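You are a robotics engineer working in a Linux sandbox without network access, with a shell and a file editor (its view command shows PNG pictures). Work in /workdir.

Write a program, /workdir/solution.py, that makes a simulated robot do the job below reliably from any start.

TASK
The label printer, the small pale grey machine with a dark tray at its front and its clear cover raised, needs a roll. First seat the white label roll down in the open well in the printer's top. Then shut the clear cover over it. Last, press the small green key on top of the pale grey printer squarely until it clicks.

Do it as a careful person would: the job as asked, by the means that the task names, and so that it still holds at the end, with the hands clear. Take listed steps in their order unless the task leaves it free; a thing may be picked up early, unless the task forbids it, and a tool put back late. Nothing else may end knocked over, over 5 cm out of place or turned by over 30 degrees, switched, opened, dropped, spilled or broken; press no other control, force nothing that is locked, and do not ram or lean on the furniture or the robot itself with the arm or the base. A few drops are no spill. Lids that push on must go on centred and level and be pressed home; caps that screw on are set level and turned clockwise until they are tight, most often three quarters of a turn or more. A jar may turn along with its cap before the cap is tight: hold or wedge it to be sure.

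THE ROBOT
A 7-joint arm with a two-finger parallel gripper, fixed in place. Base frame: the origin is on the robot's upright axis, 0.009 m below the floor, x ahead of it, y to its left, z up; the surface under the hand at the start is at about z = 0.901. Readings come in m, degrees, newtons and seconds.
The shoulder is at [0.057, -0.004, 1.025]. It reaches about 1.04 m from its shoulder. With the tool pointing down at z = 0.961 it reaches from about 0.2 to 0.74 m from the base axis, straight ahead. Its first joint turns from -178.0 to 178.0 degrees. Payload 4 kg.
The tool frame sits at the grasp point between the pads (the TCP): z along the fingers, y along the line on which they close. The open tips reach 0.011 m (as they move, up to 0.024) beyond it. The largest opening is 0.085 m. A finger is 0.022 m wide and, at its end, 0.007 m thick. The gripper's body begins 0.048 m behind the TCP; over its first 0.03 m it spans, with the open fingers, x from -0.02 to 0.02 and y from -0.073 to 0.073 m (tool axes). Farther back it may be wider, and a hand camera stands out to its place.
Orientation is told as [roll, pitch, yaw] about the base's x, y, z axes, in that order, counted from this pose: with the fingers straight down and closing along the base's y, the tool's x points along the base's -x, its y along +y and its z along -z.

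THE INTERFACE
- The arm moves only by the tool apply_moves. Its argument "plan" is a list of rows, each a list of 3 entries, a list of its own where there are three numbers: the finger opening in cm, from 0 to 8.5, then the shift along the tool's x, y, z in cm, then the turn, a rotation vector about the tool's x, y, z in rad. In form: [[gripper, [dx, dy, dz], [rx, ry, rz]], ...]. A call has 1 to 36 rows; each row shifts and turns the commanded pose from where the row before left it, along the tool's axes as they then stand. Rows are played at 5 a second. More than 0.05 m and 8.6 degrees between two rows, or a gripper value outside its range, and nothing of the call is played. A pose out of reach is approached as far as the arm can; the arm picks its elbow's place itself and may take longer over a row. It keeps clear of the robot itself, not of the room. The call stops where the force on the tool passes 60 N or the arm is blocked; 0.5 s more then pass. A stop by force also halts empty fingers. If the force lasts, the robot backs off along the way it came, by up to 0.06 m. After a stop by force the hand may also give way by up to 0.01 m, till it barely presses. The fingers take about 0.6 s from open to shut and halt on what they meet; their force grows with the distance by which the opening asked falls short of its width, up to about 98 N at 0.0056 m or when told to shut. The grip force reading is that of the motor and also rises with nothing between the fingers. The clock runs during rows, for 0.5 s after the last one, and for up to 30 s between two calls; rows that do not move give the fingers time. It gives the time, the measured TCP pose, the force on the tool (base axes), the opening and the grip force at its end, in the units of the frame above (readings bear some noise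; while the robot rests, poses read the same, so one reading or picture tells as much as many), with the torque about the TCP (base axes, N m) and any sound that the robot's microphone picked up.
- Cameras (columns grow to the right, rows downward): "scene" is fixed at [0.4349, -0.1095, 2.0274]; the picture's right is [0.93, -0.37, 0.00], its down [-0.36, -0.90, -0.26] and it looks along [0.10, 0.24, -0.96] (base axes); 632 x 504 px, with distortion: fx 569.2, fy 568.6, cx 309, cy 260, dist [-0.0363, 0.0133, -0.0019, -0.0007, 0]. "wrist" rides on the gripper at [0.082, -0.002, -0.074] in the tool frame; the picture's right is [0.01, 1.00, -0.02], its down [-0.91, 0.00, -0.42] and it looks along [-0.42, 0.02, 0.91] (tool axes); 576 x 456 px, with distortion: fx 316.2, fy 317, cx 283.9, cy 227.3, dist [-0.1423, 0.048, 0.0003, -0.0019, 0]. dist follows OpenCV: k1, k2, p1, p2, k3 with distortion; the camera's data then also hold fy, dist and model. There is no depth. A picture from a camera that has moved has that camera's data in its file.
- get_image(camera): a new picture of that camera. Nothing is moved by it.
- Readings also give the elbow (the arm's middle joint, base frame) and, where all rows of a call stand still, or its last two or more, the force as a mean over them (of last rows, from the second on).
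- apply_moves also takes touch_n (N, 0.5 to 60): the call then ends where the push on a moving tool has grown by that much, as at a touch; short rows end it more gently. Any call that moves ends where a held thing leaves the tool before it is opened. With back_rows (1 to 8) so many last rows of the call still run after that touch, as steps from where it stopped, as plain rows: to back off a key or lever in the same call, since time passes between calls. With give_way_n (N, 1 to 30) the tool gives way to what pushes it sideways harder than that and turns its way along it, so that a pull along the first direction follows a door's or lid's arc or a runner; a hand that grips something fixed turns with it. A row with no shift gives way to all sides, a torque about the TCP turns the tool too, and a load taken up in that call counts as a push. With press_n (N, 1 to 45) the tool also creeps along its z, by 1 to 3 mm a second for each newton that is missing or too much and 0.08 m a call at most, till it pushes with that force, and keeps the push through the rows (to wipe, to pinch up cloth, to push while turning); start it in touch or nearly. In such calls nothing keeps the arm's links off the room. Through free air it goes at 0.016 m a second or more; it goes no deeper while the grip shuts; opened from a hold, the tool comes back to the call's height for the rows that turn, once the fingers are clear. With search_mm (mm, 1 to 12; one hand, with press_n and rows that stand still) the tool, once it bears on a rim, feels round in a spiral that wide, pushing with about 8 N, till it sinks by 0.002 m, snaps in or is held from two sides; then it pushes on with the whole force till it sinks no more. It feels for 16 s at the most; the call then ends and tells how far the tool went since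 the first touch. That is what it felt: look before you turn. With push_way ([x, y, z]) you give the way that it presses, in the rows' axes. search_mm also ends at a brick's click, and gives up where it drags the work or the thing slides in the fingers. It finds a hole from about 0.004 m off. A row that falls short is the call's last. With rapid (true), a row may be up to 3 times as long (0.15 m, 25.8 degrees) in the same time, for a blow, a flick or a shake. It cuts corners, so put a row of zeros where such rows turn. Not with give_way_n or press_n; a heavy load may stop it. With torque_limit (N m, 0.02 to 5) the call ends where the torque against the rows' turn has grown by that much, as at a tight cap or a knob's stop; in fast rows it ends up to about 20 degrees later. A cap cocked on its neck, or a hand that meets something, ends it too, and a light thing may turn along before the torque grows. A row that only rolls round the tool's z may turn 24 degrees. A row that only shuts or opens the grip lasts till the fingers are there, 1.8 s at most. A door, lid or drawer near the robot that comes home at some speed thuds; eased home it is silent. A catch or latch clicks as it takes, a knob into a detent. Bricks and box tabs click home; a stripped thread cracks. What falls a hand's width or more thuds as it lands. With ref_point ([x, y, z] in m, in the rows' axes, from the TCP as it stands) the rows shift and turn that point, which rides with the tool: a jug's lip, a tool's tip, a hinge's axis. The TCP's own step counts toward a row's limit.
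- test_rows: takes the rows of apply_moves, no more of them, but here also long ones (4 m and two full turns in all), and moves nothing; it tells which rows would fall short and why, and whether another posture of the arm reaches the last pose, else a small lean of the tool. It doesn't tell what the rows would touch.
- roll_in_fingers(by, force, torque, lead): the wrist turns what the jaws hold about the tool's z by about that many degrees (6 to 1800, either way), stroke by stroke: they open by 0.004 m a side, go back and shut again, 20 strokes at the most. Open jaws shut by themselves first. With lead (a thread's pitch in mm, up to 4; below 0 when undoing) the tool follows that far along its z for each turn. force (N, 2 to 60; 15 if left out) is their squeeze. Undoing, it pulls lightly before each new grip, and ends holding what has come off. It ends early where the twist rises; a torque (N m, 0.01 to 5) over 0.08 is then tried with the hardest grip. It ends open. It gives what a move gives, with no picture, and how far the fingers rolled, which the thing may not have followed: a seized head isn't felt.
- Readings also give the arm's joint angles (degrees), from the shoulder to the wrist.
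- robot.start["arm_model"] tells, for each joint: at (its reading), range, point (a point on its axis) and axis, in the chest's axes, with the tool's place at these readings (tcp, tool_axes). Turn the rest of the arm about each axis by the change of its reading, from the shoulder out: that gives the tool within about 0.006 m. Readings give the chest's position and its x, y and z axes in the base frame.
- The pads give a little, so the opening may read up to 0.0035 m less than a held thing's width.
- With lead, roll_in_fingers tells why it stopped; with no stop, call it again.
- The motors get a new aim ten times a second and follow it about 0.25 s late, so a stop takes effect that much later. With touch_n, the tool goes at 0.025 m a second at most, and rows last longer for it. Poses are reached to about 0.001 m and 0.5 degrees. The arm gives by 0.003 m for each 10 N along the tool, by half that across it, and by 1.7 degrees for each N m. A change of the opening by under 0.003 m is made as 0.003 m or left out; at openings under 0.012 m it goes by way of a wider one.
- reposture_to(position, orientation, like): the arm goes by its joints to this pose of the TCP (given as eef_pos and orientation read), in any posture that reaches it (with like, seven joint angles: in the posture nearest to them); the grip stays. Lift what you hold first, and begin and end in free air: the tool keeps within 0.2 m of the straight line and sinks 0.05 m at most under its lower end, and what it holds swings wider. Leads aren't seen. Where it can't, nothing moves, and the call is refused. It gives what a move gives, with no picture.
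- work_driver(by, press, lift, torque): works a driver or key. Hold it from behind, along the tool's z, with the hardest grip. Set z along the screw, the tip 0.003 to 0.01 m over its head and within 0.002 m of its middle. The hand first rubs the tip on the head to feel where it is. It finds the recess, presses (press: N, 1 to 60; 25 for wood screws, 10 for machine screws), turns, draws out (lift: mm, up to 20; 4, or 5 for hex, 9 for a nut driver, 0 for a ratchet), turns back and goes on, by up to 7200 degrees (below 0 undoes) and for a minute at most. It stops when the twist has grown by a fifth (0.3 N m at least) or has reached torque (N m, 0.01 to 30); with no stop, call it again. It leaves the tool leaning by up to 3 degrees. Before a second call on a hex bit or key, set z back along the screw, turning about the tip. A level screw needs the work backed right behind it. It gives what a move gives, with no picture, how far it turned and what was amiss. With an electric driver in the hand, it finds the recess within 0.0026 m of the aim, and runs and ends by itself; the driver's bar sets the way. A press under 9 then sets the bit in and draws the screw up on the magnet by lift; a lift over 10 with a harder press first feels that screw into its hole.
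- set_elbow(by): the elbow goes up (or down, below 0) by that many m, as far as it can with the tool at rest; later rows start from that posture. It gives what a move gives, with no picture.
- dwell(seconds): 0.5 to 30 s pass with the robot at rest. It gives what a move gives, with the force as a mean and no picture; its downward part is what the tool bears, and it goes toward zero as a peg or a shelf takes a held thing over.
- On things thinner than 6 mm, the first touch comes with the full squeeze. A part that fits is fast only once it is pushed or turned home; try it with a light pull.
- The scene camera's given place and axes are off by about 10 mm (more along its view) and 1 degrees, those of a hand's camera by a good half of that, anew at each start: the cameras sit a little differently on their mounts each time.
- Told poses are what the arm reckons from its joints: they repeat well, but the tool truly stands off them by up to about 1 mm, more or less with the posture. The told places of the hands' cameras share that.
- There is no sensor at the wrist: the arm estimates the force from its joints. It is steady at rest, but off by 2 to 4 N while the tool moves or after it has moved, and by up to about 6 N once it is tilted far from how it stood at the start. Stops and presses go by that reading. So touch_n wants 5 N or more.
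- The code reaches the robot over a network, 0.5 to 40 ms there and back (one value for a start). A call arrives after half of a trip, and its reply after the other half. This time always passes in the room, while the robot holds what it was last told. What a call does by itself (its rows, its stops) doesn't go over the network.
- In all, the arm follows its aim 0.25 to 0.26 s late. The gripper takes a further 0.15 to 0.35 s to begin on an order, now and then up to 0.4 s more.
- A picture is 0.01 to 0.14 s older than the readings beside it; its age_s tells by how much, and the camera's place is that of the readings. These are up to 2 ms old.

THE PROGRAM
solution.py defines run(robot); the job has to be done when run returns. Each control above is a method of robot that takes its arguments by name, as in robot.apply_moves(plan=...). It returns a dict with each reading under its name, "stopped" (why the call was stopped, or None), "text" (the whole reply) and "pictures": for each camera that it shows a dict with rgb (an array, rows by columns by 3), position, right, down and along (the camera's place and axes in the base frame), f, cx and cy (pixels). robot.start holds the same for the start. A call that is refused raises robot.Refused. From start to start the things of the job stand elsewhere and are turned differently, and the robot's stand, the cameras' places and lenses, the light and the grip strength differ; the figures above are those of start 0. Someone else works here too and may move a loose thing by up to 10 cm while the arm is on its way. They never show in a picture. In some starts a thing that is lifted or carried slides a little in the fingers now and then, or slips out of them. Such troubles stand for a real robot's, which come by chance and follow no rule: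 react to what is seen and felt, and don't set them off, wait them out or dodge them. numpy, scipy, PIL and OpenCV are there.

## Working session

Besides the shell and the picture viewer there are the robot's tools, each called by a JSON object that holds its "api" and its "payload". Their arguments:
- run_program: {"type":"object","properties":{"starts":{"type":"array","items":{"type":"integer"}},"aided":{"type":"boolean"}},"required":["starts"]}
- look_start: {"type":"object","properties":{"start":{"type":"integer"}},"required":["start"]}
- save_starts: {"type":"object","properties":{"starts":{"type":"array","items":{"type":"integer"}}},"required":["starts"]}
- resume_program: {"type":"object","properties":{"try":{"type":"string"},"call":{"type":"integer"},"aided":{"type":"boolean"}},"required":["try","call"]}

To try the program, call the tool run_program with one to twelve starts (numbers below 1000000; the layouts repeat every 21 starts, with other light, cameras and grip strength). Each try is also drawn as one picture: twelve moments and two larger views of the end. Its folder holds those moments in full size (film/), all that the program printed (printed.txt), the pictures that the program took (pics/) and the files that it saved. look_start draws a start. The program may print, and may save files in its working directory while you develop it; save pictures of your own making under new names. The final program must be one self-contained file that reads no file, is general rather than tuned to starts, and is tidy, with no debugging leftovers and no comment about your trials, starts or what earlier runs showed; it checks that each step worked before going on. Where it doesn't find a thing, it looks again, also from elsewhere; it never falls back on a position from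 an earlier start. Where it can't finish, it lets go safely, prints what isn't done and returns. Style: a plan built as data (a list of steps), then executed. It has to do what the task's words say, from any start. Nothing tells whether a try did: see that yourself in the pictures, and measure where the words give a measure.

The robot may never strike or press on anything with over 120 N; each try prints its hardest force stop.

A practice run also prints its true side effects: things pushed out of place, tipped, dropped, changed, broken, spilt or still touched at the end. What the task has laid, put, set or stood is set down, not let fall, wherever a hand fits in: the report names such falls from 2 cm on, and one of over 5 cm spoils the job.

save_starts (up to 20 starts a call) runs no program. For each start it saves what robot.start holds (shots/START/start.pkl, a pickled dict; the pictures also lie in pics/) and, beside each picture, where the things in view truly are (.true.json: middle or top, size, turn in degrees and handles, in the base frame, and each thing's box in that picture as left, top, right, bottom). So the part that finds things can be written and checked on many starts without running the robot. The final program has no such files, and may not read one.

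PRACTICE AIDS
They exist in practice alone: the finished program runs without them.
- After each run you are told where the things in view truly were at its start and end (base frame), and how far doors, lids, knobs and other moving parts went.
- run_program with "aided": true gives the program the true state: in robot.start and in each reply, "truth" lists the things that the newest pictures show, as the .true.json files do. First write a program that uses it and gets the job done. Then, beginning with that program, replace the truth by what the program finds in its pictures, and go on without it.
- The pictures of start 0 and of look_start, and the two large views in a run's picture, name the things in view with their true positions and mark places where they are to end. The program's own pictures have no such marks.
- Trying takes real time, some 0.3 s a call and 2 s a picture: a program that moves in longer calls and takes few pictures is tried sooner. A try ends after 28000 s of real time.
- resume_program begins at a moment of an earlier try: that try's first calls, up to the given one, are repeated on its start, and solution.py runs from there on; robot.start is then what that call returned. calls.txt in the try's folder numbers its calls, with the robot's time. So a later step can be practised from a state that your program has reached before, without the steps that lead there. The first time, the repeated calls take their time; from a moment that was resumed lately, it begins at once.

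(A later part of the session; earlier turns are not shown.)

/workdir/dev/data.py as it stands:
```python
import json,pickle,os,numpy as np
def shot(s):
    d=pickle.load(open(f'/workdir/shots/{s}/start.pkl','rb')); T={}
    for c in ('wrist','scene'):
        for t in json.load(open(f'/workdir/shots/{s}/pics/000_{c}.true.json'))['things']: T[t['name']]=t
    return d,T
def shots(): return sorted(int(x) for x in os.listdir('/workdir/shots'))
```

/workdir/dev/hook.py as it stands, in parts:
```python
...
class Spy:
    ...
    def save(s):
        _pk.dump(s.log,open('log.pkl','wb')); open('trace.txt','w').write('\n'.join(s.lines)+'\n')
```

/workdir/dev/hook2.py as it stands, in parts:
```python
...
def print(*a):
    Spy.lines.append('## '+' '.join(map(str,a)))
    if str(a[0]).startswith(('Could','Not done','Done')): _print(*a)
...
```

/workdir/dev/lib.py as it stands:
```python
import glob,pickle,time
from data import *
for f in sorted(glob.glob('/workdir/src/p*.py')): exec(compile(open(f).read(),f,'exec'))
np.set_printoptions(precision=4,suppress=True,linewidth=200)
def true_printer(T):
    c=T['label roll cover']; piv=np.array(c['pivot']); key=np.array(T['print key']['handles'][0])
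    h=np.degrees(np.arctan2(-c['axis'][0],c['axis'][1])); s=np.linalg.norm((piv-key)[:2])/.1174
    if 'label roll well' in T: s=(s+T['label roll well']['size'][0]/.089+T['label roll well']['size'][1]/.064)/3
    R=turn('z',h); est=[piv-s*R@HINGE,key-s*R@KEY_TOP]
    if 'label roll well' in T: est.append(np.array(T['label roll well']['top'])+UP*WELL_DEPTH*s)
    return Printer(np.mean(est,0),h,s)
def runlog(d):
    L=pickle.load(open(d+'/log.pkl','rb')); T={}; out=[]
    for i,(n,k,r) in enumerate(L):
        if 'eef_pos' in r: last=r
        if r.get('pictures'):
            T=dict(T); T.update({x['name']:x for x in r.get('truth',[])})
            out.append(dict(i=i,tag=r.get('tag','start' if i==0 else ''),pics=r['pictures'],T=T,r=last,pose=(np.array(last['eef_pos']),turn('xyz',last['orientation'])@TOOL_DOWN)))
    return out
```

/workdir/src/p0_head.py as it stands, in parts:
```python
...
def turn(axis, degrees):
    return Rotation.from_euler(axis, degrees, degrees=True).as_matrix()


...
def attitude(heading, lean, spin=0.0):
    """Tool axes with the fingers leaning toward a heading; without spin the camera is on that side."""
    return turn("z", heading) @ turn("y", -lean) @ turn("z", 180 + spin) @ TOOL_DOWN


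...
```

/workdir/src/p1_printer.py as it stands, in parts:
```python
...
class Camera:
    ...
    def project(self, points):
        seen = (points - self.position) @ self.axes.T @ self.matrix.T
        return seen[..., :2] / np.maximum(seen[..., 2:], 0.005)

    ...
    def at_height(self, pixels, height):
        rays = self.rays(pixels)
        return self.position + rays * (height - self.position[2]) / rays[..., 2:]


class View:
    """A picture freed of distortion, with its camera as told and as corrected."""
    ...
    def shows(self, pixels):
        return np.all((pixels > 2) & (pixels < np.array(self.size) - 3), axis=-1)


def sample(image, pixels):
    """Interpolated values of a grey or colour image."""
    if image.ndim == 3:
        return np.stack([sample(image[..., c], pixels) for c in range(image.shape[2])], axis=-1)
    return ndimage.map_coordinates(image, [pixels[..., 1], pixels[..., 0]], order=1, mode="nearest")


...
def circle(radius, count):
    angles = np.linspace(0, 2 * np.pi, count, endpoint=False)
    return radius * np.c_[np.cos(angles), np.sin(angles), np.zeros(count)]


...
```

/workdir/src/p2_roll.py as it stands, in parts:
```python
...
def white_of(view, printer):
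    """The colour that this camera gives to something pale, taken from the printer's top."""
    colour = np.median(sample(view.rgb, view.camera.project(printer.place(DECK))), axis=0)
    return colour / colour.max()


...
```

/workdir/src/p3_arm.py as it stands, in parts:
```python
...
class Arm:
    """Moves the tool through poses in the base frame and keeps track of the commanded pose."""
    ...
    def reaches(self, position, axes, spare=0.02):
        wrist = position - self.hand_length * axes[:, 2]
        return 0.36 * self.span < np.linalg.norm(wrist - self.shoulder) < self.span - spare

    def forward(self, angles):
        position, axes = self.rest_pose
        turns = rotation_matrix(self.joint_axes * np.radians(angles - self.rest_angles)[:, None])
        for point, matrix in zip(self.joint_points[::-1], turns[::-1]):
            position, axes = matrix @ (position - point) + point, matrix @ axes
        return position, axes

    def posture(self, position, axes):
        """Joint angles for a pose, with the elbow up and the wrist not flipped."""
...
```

{"api": "run_program", "payload": {"starts": [42,43,44,45,46,47,48,49,50,51,52,53], "aided": true}}

```text
start 42: the program ran to its end; ended at 86 s after 63 calls; force stops 0; side effects: none; picture: runs/009_start42/film.png
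truly, at the start (base frame, m): label roll middle [0.369, 0.075, 0.929], turned -59.0 degrees; label roll well top [0.807, 0.11, 0.945], turned -85.0 degrees; label roll cover middle [0.861, 0.114, 1.05], turned to 91.5 degrees (shut 0.0, open 100.0); print key middle [0.742, 0.067, 1.009], slid to -0.0 (shut 0.0, open 0.003); rechargeable cell middle [0.52, 0.428, 0.927], turned -85.0 degrees; door key card middle [0.483, 0.252, 0.902], turned -87.0 degrees; rechargeable cell middle [0.516, 0.469, 0.927], turned -85.0 degrees; wrapped lavender soap middle [0.451, 0.168, 0.909], turned -140.0 degrees; rechargeable cell middle [0.512, 0.51, 0.927], turned -85.0 degrees; door key card middle [0.549, 0.263, 0.902], turned -88.0 degrees; rechargeable cell middle [0.508, 0.552, 0.927], turned -85.0 degrees; guest shower gel bottle middle [0.457, 0.087, 0.944], turned -52.0 degrees; wrapped lavender soap middle [0.534, 0.16, 0.909], turned -63.0 degrees
truly, at the end (base frame, m): label roll middle [0.803, 0.11, 0.973], turned -85.0 degrees; label roll cover middle [0.807, 0.11, 1.017], turned to -0.0 degrees (shut 0.0, open 100.0); print key middle [0.742, 0.067, 1.009], slid to -0.0 (shut 0.0, open 0.003); label printer middle [0.756, 0.105, 0.953], turned -85.0 degrees; dental kit box middle [0.623, 0.083, 0.912], turned -87.0 degrees; label printer plug middle [0.974, 0.104, 1.078], turned -85.0 degrees; guest shower gel bottle middle [0.551, 0.075, 0.944], turned -84.0 degrees; card write key middle [0.753, 0.266, 0.941], slid to -0.0 (shut 0.0, open 0.003); guest shampoo bottle middle [0.555, 0.026, 0.944], turned -89.0 degrees; label printer cord middle [0.903, 0.12, 0.939]; flat number dial middle [0.835, 0.277, 0.947], turned to 60.0 degrees (shut 0.0, open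 180.0); door key card middle [0.627, 0.25, 0.902], turned -89.0 degrees; wrapped lavender soap middle [0.534, 0.16, 0.909], turned -63.0 degrees; guest shampoo bottle middle [0.477, 0.014, 0.944], turned -88.0 degrees; key card coder middle [0.794, 0.327, 0.919], turned -85.0 degrees; key card coder plug middle [0.953, 0.331, 1.078], turned -85.0 degrees
truly, parts that move: label roll cover turns from 0 (shut) to 100 (open) degrees: 91.5 at the start, -0 to 91.5 on the way, -0 at the end; print key slides from 0 (shut) to 3 (open) mm: -0 at the start, -0 to 3.1 on the way, -0 at the end; card write key slides from 0 (shut) to 3 (open) mm: -0 at the start, -0 to -0 on the way, -0 at the end; flat number dial turns from 0 (shut) to 180 (open) degrees: 60 at the start, 60 to 60 on the way, 60 at the end; uv box lid turns from 0 (shut) to 92 (open) degrees: -0 at the start, -0 to -0 on the way, -0 at the end
Done: the roll is seated, the cover is shut and the key has clicked.

start 43: the program ran to its end; ended at 86 s after 61 calls; force stops 0; side effects: none; picture: runs/009_start43/film.png
truly, at the start (base frame, m): label roll middle [0.372, -0.039, 0.839], turned -133.0 degrees; label roll well top [0.756, -0.052, 0.854], turned -92.0 degrees; label roll cover middle [0.81, -0.054, 0.949], turned to 97.5 degrees (shut 0.0, open 100.0); print key middle [0.691, -0.083, 0.913], slid to -0.0 (shut 0.0, open 0.003); guest shampoo bottle middle [0.443, -0.096, 0.854], turned -88.0 degrees; guest shower gel bottle middle [0.466, -0.041, 0.854], turned -94.0 degrees; guest shampoo bottle middle [0.516, -0.098, 0.854], turned -96.0 degrees; guest shower gel bottle middle [0.519, -0.053, 0.854], turned -91.0 degrees; wrapped lavender soap middle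 [0.442, 0.02, 0.821], turned -114.0 degrees; wrapped lavender soap middle [0.514, 0.02, 0.821], turned -77.0 degrees; dental kit box middle [0.585, -0.055, 0.823], turned -94.0 degrees; guest tray middle [0.511, -0.253, 0.825], turned -92.0 degrees; door key card middle [0.478, 0.116, 0.814], turned -95.0 degrees; door key card middle [0.538, 0.124, 0.814], turned -86.0 degrees; door key card middle [0.607, 0.097, 0.814], turned -92.0 degrees
truly, at the end (base frame, m): label roll middle [0.753, -0.053, 0.88], turned -92.0 degrees; label roll cover middle [0.756, -0.052, 0.92], turned to -0.0 degrees (shut 0.0, open 100.0); print key middle [0.692, -0.083, 0.913], slid to -0.0 (shut 0.0, open 0.003); label printer middle [0.71, -0.05, 0.861], turned -92.0 degrees; label printer plug middle [0.908, -0.077, 0.976], turned -92.0 degrees; dental kit box middle [0.585, -0.055, 0.823], turned -94.0 degrees; card write key middle [0.725, 0.097, 0.851], slid to -0.0 (shut 0.0, open 0.003); label printer cord middle [0.845, -0.054, 0.849]; guest shower gel bottle middle [0.519, -0.053, 0.854], turned -91.0 degrees; flat number dial middle [0.802, 0.097, 0.855], turned to 60.0 degrees (shut 0.0, open 180.0); guest shampoo bottle middle [0.516, -0.098, 0.854], turned -96.0 degrees; door key card middle [0.607, 0.097, 0.814], turned -92.0 degrees; wrapped lavender soap middle [0.514, 0.02, 0.821], turned -77.0 degrees; key card coder plug middle [0.916, 0.133, 0.976], turned -92.0 degrees; guest shower gel bottle middle [0.466, -0.041, 0.854], turned -94.0 degrees; key card coder middle [0.771, 0.148, 0.83], turned -92.0 degrees
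truly, parts that move: label roll cover turns from 0 (shut) to 100 (open) degrees: 97.5 at the start, -0 to 97.5 on the way, -0 at the end; print key slides from 0 (shut) to 3 (open) mm: -0 at the start, -0 to 2.9 on the way, -0 at the end; card write key slides from 0 (shut) to 3 (open) mm: -0 at the start, -0 to -0 on the way, -0 at the end; flat number dial turns from 0 (shut) to 180 (open) degrees: 60 at the start, 60 to 60 on the way, 60 at the end; uv box lid turns from 0 (shut) to 92 (open) degrees: -0 at the start, -0 to -0 on the way, -0 at the end
Done: the roll is seated, the cover is shut and the key has clicked.

start 44: the program ran to its end; ended at 106 s after 80 calls; force stops 0; side effects: none; picture: runs/009_start44/film.png
truly, at the start (base frame, m): label roll middle [0.366, 0.031, 0.863], turned -68.0 degrees; label roll well top [0.784, 0.044, 0.878], turned -88.0 degrees; label roll cover middle [0.84, 0.046, 0.974], turned to 100.0 degrees (shut 0.0, open 100.0); print key middle [0.721, 0.008, 0.938], slid to -0.0 (shut 0.0, open 0.003); guest shower gel bottle middle [0.455, 0.026, 0.878], turned -120.0 degrees; guest shampoo bottle middle [0.496, -0.025, 0.878], turned -84.0 degrees; wrapped lavender soap middle [0.481, 0.108, 0.844], turned -110.0 degrees; guest shower gel bottle middle [0.547, 0.047, 0.878], turned -96.0 degrees; guest shampoo bottle middle [0.55, -0.014, 0.878], turned -85.0 degrees; door key card middle [0.489, 0.193, 0.838], turned -90.0 degrees; wrapped lavender soap middle [0.554, 0.112, 0.844], turned 115.0 degrees; door key card middle [0.547, 0.204, 0.838], turned -88.0 degrees; dental kit box middle [0.612, 0.028, 0.852], turned -90.0 degrees
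truly, at the end (base frame, m): label roll middle [0.78, 0.044, 0.904], turned -88.0 degrees; label roll cover middle [0.784, 0.044, 0.945], turned to -0.0 degrees (shut 0.0, open 100.0); print key middle [0.721, 0.008, 0.938], slid to -0.0 (shut 0.0, open 0.003); label printer middle [0.737, 0.042, 0.886], turned -88.0 degrees; dental kit box middle [0.612, 0.028, 0.852], turned -90.0 degrees; guest shower gel bottle middle [0.547, 0.047, 0.878], turned -96.0 degrees; card write key middle [0.741, 0.193, 0.875], slid to -0.0 (shut 0.0, open 0.003); guest shampoo bottle middle [0.55, -0.014, 0.878], turned -85.0 degrees; label printer plug middle [0.939, 0.03, 1.002], turned -88.0 degrees; label printer cord middle [0.874, 0.049, 0.873]; wrapped lavender soap middle [0.554, 0.112, 0.844], turned 115.0 degrees; flat number dial middle [0.819, 0.198, 0.88], turned to 60.0 degrees (shut 0.0, open 180.0); guest shampoo bottle middle [0.496, -0.025, 0.878], turned -84.0 degrees; door key card middle [0.607, 0.2, 0.838], turned -93.0 degrees; key card coder middle [0.783, 0.248, 0.854], turned -88.0 degrees; guest shower gel bottle middle [0.455, 0.026, 0.878], turned -120.0 degrees
truly, parts that move: label roll cover turns from 0 (shut) to 100 (open) degrees: 100 at the start, -0 to 100 on the way, -0 at the end; print key slides from 0 (shut) to 3 (open) mm: -0 at the start, -0 to 2.9 on the way, -0 at the end; card write key slides from 0 (shut) to 3 (open) mm: -0 at the start, -0 to -0 on the way, -0 at the end; flat number dial turns from 0 (shut) to 180 (open) degrees: 60 at the start, 60 to 60 on the way, 60 at the end; uv box lid turns from 0 (shut) to 92 (open) degrees: -0 at the start, -0 to -0 on the way, -0 at the end
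Could not pick up the roll: the hand met something on its way down
Done: the roll is seated, the cover is shut and the key has clicked.

start 45: the program ran to its end; ended at 87 s after 61 calls; force stops 0; side effects: none; picture: runs/009_start45/film.png
truly, at the start (base frame, m): label roll middle [0.212, -0.316, 0.821], turned 127.0 degrees; label roll well top [0.485, -0.66, 0.835], turned -141.0 degrees; label roll cover middle [0.515, -0.698, 0.93], turned to 90.3 degrees (shut 0.0, open 100.0); print key middle [0.42, -0.633, 0.893], slid to -0.0 (shut 0.0, open 0.003)
truly, at the end (base frame, m): label roll middle [0.482, -0.658, 0.861], turned -141.0 degrees; label roll cover middle [0.485, -0.661, 0.9], turned to -0.0 degrees (shut 0.0, open 100.0); print key middle [0.42, -0.633, 0.893], slid to -0.0 (shut 0.0, open 0.003); label printer middle [0.456, -0.625, 0.842], turned -141.0 degrees; dental kit box middle [0.372, -0.537, 0.804], turned -143.0 degrees; guest shower gel bottle middle [0.33, -0.487, 0.833], turned -140.0 degrees; card write key middle [0.575, -0.541, 0.832], slid to -0.0 (shut 0.0, open 0.003); guest shampoo bottle middle [0.295, -0.515, 0.833], turned -145.0 degrees; label printer plug middle [0.565, -0.788, 0.955], turned -141.0 degrees; wrapped lavender soap middle [0.406, -0.429, 0.803], turned -120.0 degrees; flat number dial middle [0.624, -0.597, 0.836], turned to 60.0 degrees (shut 0.0, open 180.0); guest shampoo bottle middle [0.264, -0.48, 0.833], turned -137.0 degrees; label printer cord middle [0.541, -0.727, 0.83]; door key card middle [0.51, -0.439, 0.796], turned -146.0 degrees; guest shower gel bottle middle [0.279, -0.434, 0.833], turned -125.0 degrees; door key card middle [0.461, -0.387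, 0.796], turned -143.0 degrees
truly, parts that move: label roll cover turns from 0 (shut) to 100 (open) degrees: 90.3 at the start, -0 to 90.3 on the way, -0 at the end; print key slides from 0 (shut) to 3 (open) mm: -0 at the start, -0 to 2.8 on the way, -0 at the end; card write key slides from 0 (shut) to 3 (open) mm: -0 at the start, -0 to -0 on the way, -0 at the end; flat number dial turns from 0 (shut) to 180 (open) degrees: 60 at the start, 60 to 60 on the way, 60 at the end; uv box lid turns from 0 (shut) to 92 (open) degrees: -0 at the start, -0 to -0 on the way, -0 at the end
Done: the roll is seated, the cover is shut and the key has clicked.

start 46: the program ran to its end; ended at 109 s after 77 calls; force stops 0; side effects: none; picture: runs/009_start46/film.png
truly, at the start (base frame, m): label roll middle [0.333, -0.047, 0.93], turned -162.0 degrees; label roll well top [0.762, -0.081, 0.946], turned -97.0 degrees; label roll cover middle [0.823, -0.088, 1.051], turned to 100.0 degrees (shut 0.0, open 100.0); print key middle [0.689, -0.109, 1.011], slid to -0.0 (shut 0.0, open 0.003); guest shower gel bottle middle [0.449, -0.055, 0.947], turned -98.0 degrees; guest shampoo bottle middle [0.43, -0.114, 0.947], turned -82.0 degrees; guest shower gel bottle middle [0.502, -0.062, 0.947], turned -95.0 degrees; guest shampoo bottle middle [0.495, -0.111, 0.947], turned -101.0 degrees; wrapped lavender soap middle [0.451, 0.049, 0.91], turned -108.0 degrees; wrapped lavender soap middle [0.522, 0.005, 0.91], turned -95.0 degrees; dental kit box middle [0.575, -0.069, 0.913], turned -99.0 degrees; door key card middle [0.471, 0.127, 0.903], turned -99.0 degrees; door key card middle [0.535, 0.124, 0.903], turned -96.0 degrees; guest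 tray middle [0.486, -0.288, 0.913], turned -49.0 degrees; door key card middle [0.612, 0.098, 0.903], turned -93.0 degrees; label printer middle [0.711, -0.075, 0.955], turned -97.0 degrees
truly, at the end (base frame, m): label roll middle [0.759, -0.08, 0.975], turned -97.0 degrees; label roll cover middle [0.763, -0.08, 1.019], turned to -0.0 degrees (shut 0.0, open 100.0); print key middle [0.689, -0.109, 1.011], slid to -0.0 (shut 0.0, open 0.003); label printer middle [0.712, -0.075, 0.955], turned -97.0 degrees; dental kit box middle [0.575, -0.069, 0.913], turned -99.0 degrees; label printer plug middle [0.926, -0.121, 1.081], turned -97.0 degrees; card write key middle [0.741, 0.086, 0.943], slid to -0.0 (shut 0.0, open 0.003); guest shower gel bottle middle [0.502, -0.062, 0.947], turned -95.0 degrees; guest shampoo bottle middle [0.495, -0.111, 0.947], turned -101.0 degrees; label printer cord middle [0.86, -0.09, 0.941]; flat number dial middle [0.825, 0.079, 0.948], turned to 60.0 degrees (shut 0.0, open 180.0); wrapped lavender soap middle [0.522, 0.005, 0.91], turned -95.0 degrees; door key card middle [0.612, 0.098, 0.903], turned -93.0 degrees; guest shower gel bottle middle [0.449, -0.055, 0.947], turned -98.0 degrees; guest shampoo bottle middle [0.43, -0.114, 0.947], turned -82.0 degrees; key card coder middle [0.795, 0.137, 0.92], turned -97.0 degrees
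truly, parts that move: label roll cover turns from 0 (shut) to 100 (open) degrees: 100 at the start, -0 to 100 on the way, -0 at the end; print key slides from 0 (shut) to 3 (open) mm: -0 at the start, -0 to 3.2 on the way, -0 at the end; card write key slides from 0 (shut) to 3 (open) mm: -0 at the start, -0 to -0 on the way, -0 at the end; flat number dial turns from 0 (shut) to 180 (open) degrees: 60 at the start, 60 to 60 on the way, 60 at the end; uv box lid turns from 0 (shut) to 92 (open) degrees: -0 at the start, -0 to -0 on the way, -0 at the end
Could not pick up the roll: the roll has slipped out of the fingers
Done: the roll is seated, the cover is shut and the key has clicked.

start 47: the program ran to its end; ended at 88 s after 64 calls; force stops 0; side effects: none; picture: runs/009_start47/film.png
truly, at the start (base frame, m): label roll middle [0.433, -0.017, 0.826], turned 43.0 degrees; label roll well top [0.808, 0.048, 0.84], turned -85.0 degrees; label roll cover middle [0.858, 0.052, 0.934], turned to 93.3 degrees (shut 0.0, open 100.0); print key middle [0.75, 0.009, 0.898], slid to -0.0 (shut 0.0, open 0.003); rechargeable cell middle [0.55, 0.331, 0.825], turned -85.0 degrees; door key card middle [0.518, 0.173, 0.802], turned -87.0 degrees; rechargeable cell middle [0.546, 0.368, 0.825], turned -85.0 degrees; rechargeable cell middle [0.543, 0.405, 0.825], turned -85.0 degrees; wrapped lavender soap middle [0.522, 0.085, 0.809], turned -60.0 degrees; door key card middle [0.583, 0.181, 0.802], turned -87.0 degrees; guest shower gel bottle middle [0.507, 0.015, 0.841], turned -63.0 degrees; rechargeable cell middle [0.539, 0.442, 0.825], turned -85.0 degrees; wrapped lavender soap middle [0.585, 0.077, 0.809], turned -83.0 degrees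; guest shower gel bottle middle [0.58, 0.016, 0.841], turned -83.0 degrees; door key card middle [0.653, 0.179, 0.802], turned -87.0 degrees; guest shampoo bottle middle [0.507, -0.047, 0.841], turned -37.0 degrees
truly, at the end (base frame, m): label roll middle [0.805, 0.047, 0.866], turned 95.0 degrees; label roll cover middle [0.809, 0.048, 0.905], turned to -0.0 degrees (shut 0.0, open 100.0); print key middle [0.75, 0.01, 0.898], slid to -0.0 (shut 0.0, open 0.003); label printer middle [0.764, 0.043, 0.848], turned -85.0 degrees; dental kit box middle [0.645, 0.023, 0.81], turned -87.0 degrees; guest shower gel bottle middle [0.58, 0.016, 0.841], turned -83.0 degrees; guest shampoo bottle middle [0.583, -0.028, 0.841], turned -89.0 degrees; label printer plug middle [0.958, 0.043, 0.959], turned -85.0 degrees; card write key middle [0.76, 0.188, 0.837], slid to -0.0 (shut 0.0, open 0.003); wrapped lavender soap middle [0.585, 0.077, 0.809], turned -83.0 degrees; label printer cord middle [0.895, 0.057, 0.835]; door key card middle [0.653, 0.179, 0.802], turned -87.0 degrees; flat number dial middle [0.833, 0.198, 0.842], turned to 60.0 degrees (shut 0.0, open 180.0); wrapped lavender soap middle [0.522, 0.085, 0.809], turned -60.0 degrees; door key card middle [0.583, 0.181, 0.802], turned -87.0 degrees; key card coder middle [0.796, 0.243, 0.817], turned -85.0 degrees
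truly, parts that move: label roll cover turns from 0 (shut) to 100 (open) degrees: 93.3 at the start, -0 to 93.3 on the way, -0 at the end; print key slides from 0 (shut) to 3 (open) mm: -0 at the start, -0 to 2.8 on the way, -0 at the end; card write key slides from 0 (shut) to 3 (open) mm: -0 at the start, -0 to -0 on the way, -0 at the end; uv box lid turns from 0 (shut) to 92 (open) degrees: -0 at the start, -0 to -0 on the way, -0 at the end; flat number dial turns from 0 (shut) to 180 (open) degrees: 60 at the start, 60 to 60 on the way, 60 at the end
Done: the roll is seated, the cover is shut and the key has clicked.

start 48: the program ran to its end; ended at 92 s after 67 calls; force stops 0; side effects: none; picture: runs/009_start48/film.png
truly, at the start (base frame, m): label roll middle [0.402, -0.097, 0.813], turned -177.0 degrees; label roll well top [0.798, -0.11, 0.827], turned -94.0 degrees; label roll cover middle [0.845, -0.114, 0.921], turned to 89.8 degrees (shut 0.0, open 100.0); print key middle [0.734, -0.139, 0.884], slid to -0.0 (shut 0.0, open 0.003); guest shampoo bottle middle [0.517, -0.148, 0.827], turned -90.0 degrees; guest shower gel bottle middle [0.501, -0.086, 0.827], turned -79.0 degrees; guest tray middle [0.54, -0.301, 0.798], turned -93.0 degrees; guest shampoo bottle middle [0.564, -0.149, 0.827], turned -98.0 degrees; guest shower gel bottle middle [0.568, -0.105, 0.827], turned -93.0 degrees
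truly, at the end (base frame, m): label roll middle [0.795, -0.111, 0.853], turned -94.0 degrees; label roll cover middle [0.798, -0.111, 0.891], turned to -0.0 degrees (shut 0.0, open 100.0); print key middle [0.734, -0.139, 0.884], slid to -0.0 (shut 0.0, open 0.003); label printer middle [0.753, -0.107, 0.834], turned -94.0 degrees; dental kit box middle [0.632, -0.108, 0.797], turned -96.0 degrees; guest shower gel bottle middle [0.568, -0.105, 0.827], turned -93.0 degrees; guest shampoo bottle middle [0.564, -0.149, 0.827], turned -98.0 degrees; label printer plug middle [0.944, -0.139, 0.946], turned -94.0 degrees; card write key middle [0.772, 0.035, 0.824], slid to -0.0 (shut 0.0, open 0.003); wrapped lavender soap middle [0.582, -0.045, 0.796], turned -93.0 degrees; label printer cord middle [0.884, -0.115, 0.822]; flat number dial middle [0.847, 0.033, 0.829], turned to 60.0 degrees (shut 0.0, open 180.0); door key card middle [0.658, 0.056, 0.789], turned -93.0 degrees; uv box lid middle [0.808, -0.353, 0.864], turned to -0.0 degrees (shut 0.0, open 92.0); door key card middle [0.587, 0.046, 0.789], turned -90.0 degrees; key card coder middle [0.818, 0.083, 0.804], turned -94.0 degrees
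truly, parts that move: label roll cover turns from 0 (shut) to 100 (open) degrees: 89.8 at the start, -0 to 89.8 on the way, -0 at the end; print key slides from 0 (shut) to 3 (open) mm: -0 at the start, -0 to 2.8 on the way, -0 at the end; card write key slides from 0 (shut) to 3 (open) mm: -0 at the start, -0 to -0 on the way, -0 at the end; flat number dial turns from 0 (shut) to 180 (open) degrees: 60 at the start, 60 to 60 on the way, 60 at the end; uv box lid turns from 0 (shut) to 92 (open) degrees: -0 at the start, -0 to -0 on the way, -0 at the end
Done: the roll is seated, the cover is shut and the key has clicked.

start 49: the program ran to its end; ended at 124 s after 83 calls; force stops 0; side effects: none; picture: runs/009_start49/film.png
truly, at the start (base frame, m): label roll middle [0.371, -0.043, 0.922], turned -81.0 degrees; label roll well top [0.802, -0.036, 0.938], turned -89.0 degrees; label roll cover middle [0.859, -0.036, 1.043], turned to 94.0 degrees (shut 0.0, open 100.0); print key middle [0.734, -0.073, 1.002], slid to -0.0 (shut 0.0, open 0.003); rechargeable cell middle [0.54, 0.305, 0.92], turned -89.0 degrees; rechargeable cell middle [0.54, 0.346, 0.92], turned -89.0 degrees; rechargeable cell middle [0.54, 0.388, 0.92], turned -89.0 degrees; rechargeable cell middle [0.539, 0.43, 0.92], turned -89.0 degrees; door key card middle [0.49, 0.131, 0.895], turned -92.0 degrees; door key card middle [0.552, 0.136, 0.895], turned -86.0 degrees; wrapped lavender soap middle [0.492, 0.061, 0.902], turned -107.0 degrees; door key card middle [0.621, 0.138, 0.895], turned -87.0 degrees; changeover card middle [0.517, 0.565, 0.894], turned -86.0 degrees
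truly, at the end (base frame, m): label roll middle [0.799, -0.036, 0.966], turned -89.0 degrees; label roll cover middle [0.803, -0.036, 1.01], turned to -0.0 degrees (shut 0.0, open 100.0); print key middle [0.734, -0.073, 1.002], slid to -0.0 (shut 0.0, open 0.003); label printer middle [0.752, -0.037, 0.946], turned -89.0 degrees; label printer plug middle [0.969, -0.055, 1.071], turned -89.0 degrees; dental kit box middle [0.617, -0.049, 0.909], turned -91.0 degrees; card write key middle [0.761, 0.125, 0.934], slid to -0.0 (shut 0.0, open 0.003); label printer cord middle [0.9, -0.034, 0.932]; guest shower gel bottle middle [0.544, -0.05, 0.938], turned -88.0 degrees; flat number dial middle [0.844, 0.129, 0.939], turned to 60.0 degrees (shut 0.0, open 180.0); wrapped lavender soap middle [0.555, 0.018, 0.902], turned -88.0 degrees; guest shampoo bottle middle [0.515, -0.106, 0.938], turned -99.0 degrees; key card coder plug middle [0.967, 0.174, 1.071], turned -89.0 degrees; door key card middle [0.621, 0.138, 0.895], turned -87.0 degrees; key card coder middle [0.807, 0.183, 0.912], turned -89.0 degrees; uv box lid middle [0.836, -0.307, 0.979], turned to -0.0 degrees (shut 0.0, open 92.0)
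truly, parts that move: label roll cover turns from 0 (shut) to 100 (open) degrees: 94 at the start, -0 to 94 on the way, -0 at the end; print key slides from 0 (shut) to 3 (open) mm: -0 at the start, -0 to 3.1 on the way, -0 at the end; card write key slides from 0 (shut) to 3 (open) mm: -0 at the start, -0 to -0 on the way, -0 at the end; flat number dial turns from 0 (shut) to 180 (open) degrees: 60 at the start, 60 to 60 on the way, 60 at the end; uv box lid turns from 0 (shut) to 92 (open) degrees: -0 at the start, -0 to -0 on the way, -0 at the end
Could not pick up the roll: the hand met something on its way down
Could not pick up the roll: the roll has slipped out of the fingers
Done: the roll is seated, the cover is shut and the key has clicked.

start 50: the program ran to its end; ended at 113 s after 81 calls; force stops 0; side effects: none; picture: runs/009_start50/film.png
truly, at the start (base frame, m): label roll middle [0.303, -0.022, 0.924], turned -66.0 degrees; label roll well top [0.765, -0.088, 0.94], turned -95.0 degrees; label roll cover middle [0.825, -0.094, 1.043], turned to 100.0 degrees (shut 0.0, open 100.0); print key middle [0.694, -0.118, 1.004], slid to -0.0 (shut 0.0, open 0.003); guest shampoo bottle middle [0.417, -0.113, 0.94], turned -48.0 degrees; guest shampoo bottle middle [0.481, -0.132, 0.94], turned -109.0 degrees; guest tray middle [0.489, -0.293, 0.907], turned -95.0 degrees; guest shower gel bottle middle [0.456, -0.071, 0.94], turned -96.0 degrees; guest shower gel bottle middle [0.508, -0.077, 0.94], turned -94.0 degrees; wrapped lavender soap middle [0.419, -0.004, 0.922], turned -84.0 degrees; remote's power button middle [0.441, -0.52, 0.916], slid to -0.0 (shut 0.0, open 0.001); air conditioner remote middle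 [0.449, -0.518, 0.906], turned -75.0 degrees; remote's warmer button middle [0.445, -0.538, 0.916], slid to -0.0 (shut 0.0, open 0.001); remote's fan button middle [0.45, -0.556, 0.916], slid to -0.0 (shut 0.0, open 0.001)
truly, at the end (base frame, m): label roll middle [0.769, -0.087, 0.968], turned -95.0 degrees; label roll cover middle [0.766, -0.087, 1.011], turned to -0.0 degrees (shut 0.0, open 100.0); print key middle [0.694, -0.118, 1.004], slid to -0.0 (shut 0.0, open 0.003); label printer middle [0.715, -0.083, 0.948], turned -95.0 degrees; label printer plug middle [0.928, -0.123, 1.072], turned -95.0 degrees; card write key middle [0.74, 0.075, 0.936], slid to -0.0 (shut 0.0, open 0.003); dental kit box middle [0.58, -0.082, 0.906], turned -97.0 degrees; label printer cord middle [0.862, -0.094, 0.934]; flat number dial middle [0.823, 0.071, 0.941], turned to 60.0 degrees (shut 0.0, open 180.0); guest shower gel bottle middle [0.508, -0.077, 0.94], turned -94.0 degrees; door key card middle [0.608, 0.083, 0.897], turned -93.0 degrees; guest shampoo bottle middle [0.481, -0.132, 0.94], turned -109.0 degrees; key card coder plug middle [0.948, 0.104, 1.072], turned -95.0 degrees; wrapped lavender soap middle [0.503, -0.003, 0.905], turned -90.0 degrees; key card coder middle [0.791, 0.128, 0.914], turned -95.0 degrees; guest shower gel bottle middle [0.456, -0.071, 0.94], turned -96.0 degrees
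truly, parts that move: label roll cover turns from 0 (shut) to 100 (open) degrees: 100 at the start, -0 to 100 on the way, -0 at the end; print key slides from 0 (shut) to 3 (open) mm: -0 at the start, -0 to 3.1 on the way, -0 at the end; remote's power button slides from 0 (shut) to 1 (open) mm: -0 at the start, -0 to -0 on the way, -0 at the end; remote's warmer button slides from 0 (shut) to 1 (open) mm: -0 at the start, -0 to -0 on the way, -0 at the end; remote's fan button slides from 0 (shut) to 1 (open) mm: -0 at the start, -0 to -0 on the way, -0 at the end; card write key slides from 0 (shut) to 3 (open) mm: -0 at the start, -0 to -0 on the way, -0 at the end; flat number dial turns from 0 (shut) to 180 (open) degrees: 60 at the start, 60 to 60 on the way, 60 at the end; uv box lid turns from 0 (shut) to 92 (open) degrees: -0 at the start, -0 to -0 on the way, -0 at the end
Could not pick up the roll: the roll is no longer where it was seen
Done: the roll is seated, the cover is shut and the key has clicked.

start 51: the program ran to its end; ended at 85 s after 61 calls; force stops 0; side effects: none; picture: runs/009_start51/film.png
truly, at the start (base frame, m): label roll middle [0.007, -0.334, 0.951], turned -7.0 degrees; label roll well top [0.043, -0.764, 0.967], turned -173.0 degrees; label roll cover middle [0.05, -0.826, 1.073], turned to 100.0 degrees (shut 0.0, open 100.0); print key middle [-0.002, -0.699, 1.032], slid to -0.0 (shut 0.0, open 0.003); door key card middle [0.18, -0.428, 0.922], turned -176.0 degrees; rechargeable cell middle [0.362, -0.461, 0.949], turned -173.0 degrees; guest shower gel bottle middle [0.015, -0.406, 0.965], turned -132.0 degrees; rechargeable cell middle [0.404, -0.456, 0.949], turned -173.0 degrees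; wrapped lavender soap middle [0.089, -0.439, 0.93], turned -156.0 degrees; door key card middle [0.174, -0.503, 0.922], turned -170.0 degrees; rechargeable cell middle [0.446, -0.451, 0.949], turned -173.0 degrees; wrapped lavender soap middle [0.071, -0.507, 0.93], turned -172.0 degrees; rechargeable cell middle [0.489, -0.446, 0.949], turned -173.0 degrees; door key card middle [0.204, -0.563, 0.922], turned -171.0 degrees; guest shower gel bottle middle [0.0, -0.503, 0.965], turned -172.0 degrees
truly, at the end (base frame, m): label roll middle [0.043, -0.761, 0.995], turned 7.0 degrees; label roll cover middle [0.043, -0.765, 1.04], turned to -0.0 degrees (shut 0.0, open 100.0); print key middle [-0.002, -0.699, 1.032], slid to -0.0 (shut 0.0, open 0.003); label printer middle [0.037, -0.713, 0.975], turned -173.0 degrees; dental kit box middle [0.01, -0.577, 0.933], turned 5.0 degrees; guest shower gel bottle middle [0.0, -0.503, 0.965], turned -172.0 degrees; card write key middle [0.202, -0.705, 0.963], slid to -0.0 (shut 0.0, open 0.003); guest shampoo bottle middle [-0.05, -0.508, 0.965], turned -177.0 degrees; label printer plug middle [0.042, -0.936, 1.103], turned -173.0 degrees; label printer cord middle [0.056, -0.863, 0.961]; flat number dial middle [0.215, -0.789, 0.968], turned to 60.0 degrees (shut 0.0, open 180.0); door key card middle [0.204, -0.563, 0.922], turned -171.0 degrees; door key card middle [0.174, -0.503, 0.922], turned -170.0 degrees; key card coder middle [0.266, -0.746, 0.94], turned -173.0 degrees; guest shampoo bottle middle [-0.071, -0.429, 0.965], turned -162.0 degrees; key card coder plug middle [0.275, -0.909, 1.103], turned -173.0 degrees
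truly, parts that move: label roll cover turns from 0 (shut) to 100 (open) degrees: 100 at the start, -0 to 100 on the way, -0 at the end; print key slides from 0 (shut) to 3 (open) mm: -0 at the start, -0 to 3.2 on the way, -0 at the end; card write key slides from 0 (shut) to 3 (open) mm: -0 at the start, -0 to -0 on the way, -0 at the end; flat number dial turns from 0 (shut) to 180 (open) degrees: 60 at the start, 60 to 60 on the way, 60 at the end; uv box lid turns from 0 (shut) to 92 (open) degrees: -0 at the start, -0 to -0 on the way, -0 at the end
Done: the roll is seated, the cover is shut and the key has clicked.

start 52: the program ran to its end; ended at 105 s after 80 calls; force stops 0; side effects: none; picture: runs/009_start52/film.png
truly, at the start (base frame, m): label roll middle [0.405, 0.053, 0.856], turned -57.0 degrees; label roll well top [0.813, 0.05, 0.87], turned -86.0 degrees; label roll cover middle [0.862, 0.053, 0.968], turned to 90.5 degrees (shut 0.0, open 100.0); print key middle [0.751, 0.012, 0.929], slid to -0.0 (shut 0.0, open 0.003)
truly, at the end (base frame, m): label roll middle [0.809, 0.052, 0.896], turned -86.0 degrees; label roll cover middle [0.813, 0.05, 0.937], turned to -0.0 degrees (shut 0.0, open 100.0); print key middle [0.752, 0.012, 0.929], slid to -0.0 (shut 0.0, open 0.003); label printer middle [0.766, 0.047, 0.878], turned -86.0 degrees; dental kit box middle [0.642, 0.028, 0.839], turned -88.0 degrees; guest shampoo bottle middle [0.576, -0.032, 0.866], turned -96.0 degrees; card write key middle [0.766, 0.196, 0.867], slid to -0.0 (shut 0.0, open 0.003); guest shower gel bottle middle [0.557, 0.018, 0.866], turned -86.0 degrees; label printer plug middle [0.968, 0.041, 0.993], turned -86.0 degrees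; wrapped lavender soap middle [0.581, 0.086, 0.837], turned -85.0 degrees; label printer cord middle [0.902, 0.058, 0.865]; door key card middle [0.642, 0.181, 0.83], turned -90.0 degrees; flat number dial middle [0.842, 0.204, 0.872], turned to 60.0 degrees (shut 0.0, open 180.0); guest shampoo bottle middle [0.513, -0.031, 0.866], turned -88.0 degrees; guest shower gel bottle middle [0.497, 0.02, 0.866], turned -74.0 degrees; door key card middle [0.586, 0.179, 0.83], turned -85.0 degrees
truly, parts that move: label roll cover turns from 0 (shut) to 100 (open) degrees: 90.5 at the start, -0 to 90.5 on the way, -0 at the end; print key slides from 0 (shut) to 3 (open) mm: -0 at the start, -0 to 2.9 on the way, -0 at the end; card write key slides from 0 (shut) to 3 (open) mm: -0 at the start, -0 to -0 on the way, -0 at the end; flat number dial turns from 0 (shut) to 180 (open) degrees: 60 at the start, 60 to 60 on the way, 60 at the end; uv box lid turns from 0 (shut) to 92 (open) degrees: -0 at the start, -0 to -0 on the way, -0 at the end
Could not pick up the roll: the roll has slipped out of the fingers
Done: the roll is seated, the cover is shut and the key has clicked.

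start 53: the program ran to its end; ended at 111 s after 79 calls; force stops 0; side effects: none; picture: runs/009_start53/film.png
truly, at the start (base frame, m): label roll middle [0.271, 0.066, 0.917], turned 2.0 degrees; label roll well top [0.75, 0.027, 0.932], turned -90.0 degrees; label roll cover middle [0.804, 0.027, 1.038], turned to 90.3 degrees (shut 0.0, open 100.0); print key middle [0.681, -0.009, 0.996], slid to -0.0 (shut 0.0, open 0.003); guest shower gel bottle middle [0.398, 0.012, 0.933], turned -64.0 degrees; guest shampoo bottle middle [0.439, -0.034, 0.933], turned -86.0 degrees; guest shower gel bottle middle [0.493, 0.018, 0.933], turned -89.0 degrees; guest shampoo bottle middle [0.491, -0.032, 0.933], turned -95.0 degrees; wrapped lavender soap middle [0.437, 0.109, 0.897], turned -103.0 degrees; wrapped lavender soap middle [0.505, 0.086, 0.897], turned -89.0 degrees; dental kit box middle [0.565, 0.018, 0.899], turned -92.0 degrees; door key card middle [0.442, 0.2, 0.889], turned -93.0 degrees; guest tray middle [0.491, -0.199, 0.9], turned -90.0 degrees; door key card middle [0.504, 0.205, 0.889], turned -86.0 degrees; door key card middle [0.575, 0.2, 0.889], turned -94.0 degrees; label printer middle [0.7, 0.028, 0.941], turned -90.0 degrees
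truly, at the end (base frame, m): label roll middle [0.753, 0.027, 0.961], turned 89.0 degrees; label roll cover middle [0.751, 0.026, 1.004], turned to -0.0 degrees (shut 0.0, open 100.0); print key middle [0.681, -0.009, 0.996], slid to -0.0 (shut 0.0, open 0.003); label printer middle [0.7, 0.027, 0.941], turned -91.0 degrees; dental kit box middle [0.565, 0.018, 0.899], turned -92.0 degrees; guest shower gel bottle middle [0.493, 0.018, 0.933], turned -89.0 degrees; guest shampoo bottle middle [0.491, -0.032, 0.933], turned -95.0 degrees; card write key middle [0.712, 0.189, 0.929], slid to -0.0 (shut 0.0, open 0.003); label printer plug middle [0.917, 0.005, 1.065], turned -90.0 degrees; wrapped lavender soap middle [0.505, 0.086, 0.897], turned -89.0 degrees; label printer cord middle [0.848, 0.027, 0.927]; flat number dial middle [0.795, 0.191, 0.934], turned to 60.0 degrees (shut 0.0, open 180.0); door key card middle [0.575, 0.2, 0.889], turned -94.0 degrees; wrapped lavender soap middle [0.437, 0.109, 0.897], turned -103.0 degrees; key card coder middle [0.759, 0.246, 0.907], turned -90.0 degrees; door key card middle [0.504, 0.205, 0.889], turned -86.0 degrees
truly, parts that move: label roll cover turns from 0 (shut) to 100 (open) degrees: 90.3 at the start, -0 to 90.4 on the way, -0 at the end; print key slides from 0 (shut) to 3 (open) mm: -0 at the start, -0 to 3.1 on the way, -0 at the end; card write key slides from 0 (shut) to 3 (open) mm: -0 at the start, -0 to -0 on the way, -0 at the end; flat number dial turns from 0 (shut) to 180 (open) degrees: 60 at the start, 60 to 60 on the way, 60 at the end; uv box lid turns from 0 (shut) to 92 (open) degrees: -0 at the start, -0 to -0 on the way, -0 at the end
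Could not pick up the roll: the roll is no longer where it was seen
Done: the roll is seated, the cover is shut and the key has clicked.
```

```bash
cd /workdir && cat > dev/ev.py <<'E'
from lib import *
import sys
for d in sorted(sum([glob.glob('runs/'+a+'*') for a in sys.argv[1:]],[])):
    L=open(d+'/trace.txt').read().split('\n')
    if not any('Could not' in l for l in L): continue
    print(d)
    for i,l in enumerate(L):
        if 'Could not' in l:
            j=max(k for k in range(i) if ' apply ' in L[k] or ' repos ' in L[k]); w=L[j]; print('   ',w[:w.index(']')+1],w[w.index('F['):w.index('w0')+7],w[w.rindex('['):][:150],'=>',l[13:])
    last=None; P=None
    for e in runlog(d):
        if 'label roll' in e['T'] and 'print key' in e['T']:
            P=P or true_printer(e['T']); r=e['T']['label roll']; c=np.array(r['centre'])
            if c[2]-P.table<.05 and (last is None or np.linalg.norm(c-last)>.002): print('      ',e['i'],(turn('z',-P.heading)@(c-P.rim))[:2].round(3),round(c[2]-P.table,3),r['yaw'],r['tilt']); last=c
E
python3 dev/ev.py 009; grep -h '^## press' runs/009*/trace.txt | awk 'NR%2==1'; grep -h '^## release' runs/009*/trace.txt | cut -c12-17 | tr '\n' ' '; grep -h '^## held' runs/009*/trace.txt | awk -F']' '{print $2}' | cut -c1-5 | sort | head -5 | tr '\n' ' '
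```

```text
runs/009_start44
    16 apply 10 t27.7 [0.3711, 0.0323, 0.9026] F[0.6, -1.2, -0.3] w0.0725 ['stopped in row 10: the force on the tool changed by as much as was asked; the commanded po'] => pick up the roll: the hand met something on its way down
       0 [-0.418  0.004] 0.025 -68.0 0
       21 [-0.413  0.069] 0.025 -74.0 60
runs/009_start46
    19 apply 6 t33.1 [0.3344, -0.0523, 1.0544] F[1.8, 0.4, -1.0] w0.0548 ['stopped in row 5: the held thing left the tool; the commanded pose is now the measured one'] => pick up the roll: the roll has slipped out of the fingers
       0 [-0.43  -0.018] 0.028 -162.0 0
       24 [-0.43  -0.018] 0.03 -162.0 0
runs/009_start49
    16 apply 10 t28.9 [0.3764, -0.0421, 0.9656] F[-2.7, 0.1, 2.6] w0.0776 ['stopped in row 10: the force on the tool changed by as much as was asked; the commanded po'] => pick up the roll: the hand met something on its way down
    28 apply 6 t45.6 [0.3801, -0.0964, 1.0817] F[-1.3, 0.3, 0.1] w0.0572 ['heard: thud', 'stopped in row 6: the held thing left the tool; the commanded pose is now the measured one'] => pick up the roll: the roll has slipped out of the fingers
       0 [-0.431 -0.003] 0.028 -81.0 0
       21 [-0.427 -0.057] 0.028 -82.0 0
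       32 [-0.428 -0.051] 0.029 -83.0 1
runs/009_start50
    16 apply 10 t28.4 [0.3075, -0.0205, 0.9586] F[1.0, -0.7, -0.2] w0.076  [] => pick up the roll: the roll is no longer where it was seen
       0 [-0.466  0.024] 0.027 -66.0 0
       17 [-0.472 -0.047] 0.028 -51.0 129
runs/009_start52
    19 apply 5 t29.9 [0.4075, 0.0551, 0.9872] F[-0.7, 0.1, -0.1] w0.0508 ['stopped in row 5: the held thing left the tool; the commanded pose is now the measured one'] => pick up the roll: the roll has slipped out of the fingers
       0 [-0.406  0.032] 0.027 -57.0 0
runs/009_start53
    17 apply 11 t30.5 [0.2712, 0.0713, 0.9486] F[-1.1, 0.3, -1.2] w0.0766 [] => pick up the roll: the roll is no longer where it was seen
       0 [-0.479  0.034] 0.028 2.0 0
       18 [-0.535  0.111] 0.029 115.0 77
## press [-2.8 -0.2 10.6] [0.0007 0.0005 0.0135] 1
## press [-3.6  0.1  9.3] [0.0007 0.0002 0.0119] 1
## press [-2.4 -0.5 30.4] [0.002  0.0003 0.0151] 1
## press [-1.2  1.2  7.7] [ 0.0004 -0.0004  0.012 ] 1
## press [-2.7  0.3 15.6] [ 0.0014 -0.0004  0.0136] 1
## press [-3.6 -0.2  7.6] [0.0004 0.0004 0.015 ] 1
## press [-4.   0.1 15.9] [0.0009 0.     0.0131] 1
## press [-2.3  0.3 16.3] [0.0008 0.     0.0125] 1
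## press [-2.6  0.9 32.6] [ 0.0018 -0.0001  0.0148] 1
## press [-1.2  2.6  8. ] [-0.0003 -0.0007  0.0138] 1
## press [-2.3 -0.3 21.6] [ 0.0007 -0.      0.0142] 1
## press [-0.8 -1.2 25.6] [ 0.001  -0.      0.0137] 1
0.0105 0.0109 0.0059 0.0119 0.0099 0.0083 0.0029 0.0057 0.0075 0.0096 0.0040 0.0085  0.75  0.75  0.79  0.79  0.79 
```

```bash
cd /workdir && python3 - <<'E'
p=open('src/p2_roll.py').read()
p+='''def seen_free(points, views, white, desk_point):
    """Which points are empty for sure, because a view shows bare wood behind them."""
    free = np.zeros(np.shape(points)[:-1], bool)
    ring = desk_point + np.vstack([circle(radius, 40) for radius in (0.06, 0.09, 0.12, 0.15)])
    for view in views:
        balanced = np.log(cv2.GaussianBlur(view.rgb, (0, 0), 1.2) / white + 10)
        tint = balanced - balanced.mean(axis=2, keepdims=True)
        around = sample(tint, view.camera.project(ring))
        brown = around[(around[:, 0] > around[:, 1] + 0.04) & (around[:, 1] > around[:, 2] + 0.04)]
        if len(brown) < 10:
            continue
        wood = np.median(brown, axis=0)
        pixels = view.camera.project(points)
        behind = sample(tint, pixels)
        strength = behind @ wood / (wood @ wood)
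        stray = np.linalg.norm(behind - strength[..., None] * wood, axis=-1)
        free |= view.shows(pixels) & (strength > 0.45) & (stray < 0.09)
    return free


'''
open('src/p2_roll.py','w').write(p)
E
cat > dev/t14.py <<'E'
from lib import *
from PIL import Image
tiles=[]
for d in sorted(glob.glob('runs/009*')):
    E=runlog(d); v=View(E[5]['pics']['wrist']); P=true_printer(E[6]['T']); wh=white_of(v,P)
    e=E[6]; v=View(e['pics']['wrist']); c=np.array(e['T']['label roll']['centre']); c[2]=P.table
    px=np.mgrid[0:456,0:576][::-1].transpose(1,2,0); m=seen_free(v.camera.at_height(px,P.table),[v],wh,c)
    im=v.rgb.copy(); im[m]=im[m]*.4+[0,120,0]; tiles.append(Image.fromarray(np.uint8(im)).resize((346,274)))
Mo=Image.new('RGB',(346*4,274*3))
for k,t in enumerate(tiles): Mo.paste(t,(k%4*346,k//4*274))
Mo.save('pics/m1.png')
class R: start=shot(0)[0]
a=Arm(R); print(a.limits)
for z in (.83,.95):
  for r in (.14,.17,.2):
    for h,l in ((0,12),(0,0),(80,12)):
        p=a.shoulder*[1,1,0]+[r,0,z]; A=attitude(h,l); q=a.posture(p,A); print(z,r,h,l,q.round(),round(np.linalg.norm(a.forward(q)[0]-p),3),a.reaches(p,A))
E
python3 dev/t14.py
```

```text
[[-175. -126. -175.    2. -175. -117. -175.]
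 [ 175.  126.  175.  145.  175.  117.  175.]]
0.83 0.14 0 12 [-74.  16. -85. 145.  30.  35. -36.] 0.063 False
0.83 0.14 0 0 [-60.  30. -79. 145.  43.  43. -55.] 0.033 False
0.83 0.14 80 12 [-82.  35. -80. 145.  36.  38.  52.] 0.034 False
0.83 0.17 0 12 [-65.  25. -82. 145.  47.  37. -56.] 0.048 False
0.83 0.17 0 0 [-55.  29. -73. 145.  46.  38. -56.] 0.017 False
0.83 0.17 80 12 [-75.  34. -75. 145.  39.  33.  49.] 0.019 False
0.83 0.2 0 12 [-59.  30. -79. 145.  58.  37. -66.] 0.033 False
0.83 0.2 0 0 [-36.  18. -43. 145.  30.  25. -34.] 0.004 False
0.83 0.2 80 12 [-60.  24. -53. 145.  18.  22.  73.] 0.006 False
0.95 0.14 0 12 [ -90.   44. -147.  145.   35.   72.  -74.] 0.0 False
0.95 0.14 0 0 [ -90.   38. -130.  138.   30.   70.  -57.] 0.0 True
0.95 0.14 80 12 [-27. -16.  -0. 140. -13.  60. 114.] 0.0 True
0.95 0.17 0 12 [ -90.   41. -138.  143.   39.   68.  -69.] 0.0 False
0.95 0.17 0 0 [ -90.   32. -121.  135.   30.   66.  -49.] 0.0 True
0.95 0.17 80 12 [-22. -11.  -0. 137. -14.  57. 110.] 0.0 True
0.95 0.2 0 12 [ -90.   38. -129.  140.   42.   63.  -62.] 0.0 True
0.95 0.2 0 0 [ -90.   25. -112.  132.   27.   61.  -38.] 0.0 True
0.95 0.2 80 12 [-19.  -7.  -0. 134. -14.  56. 107.] 0.0 True
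```

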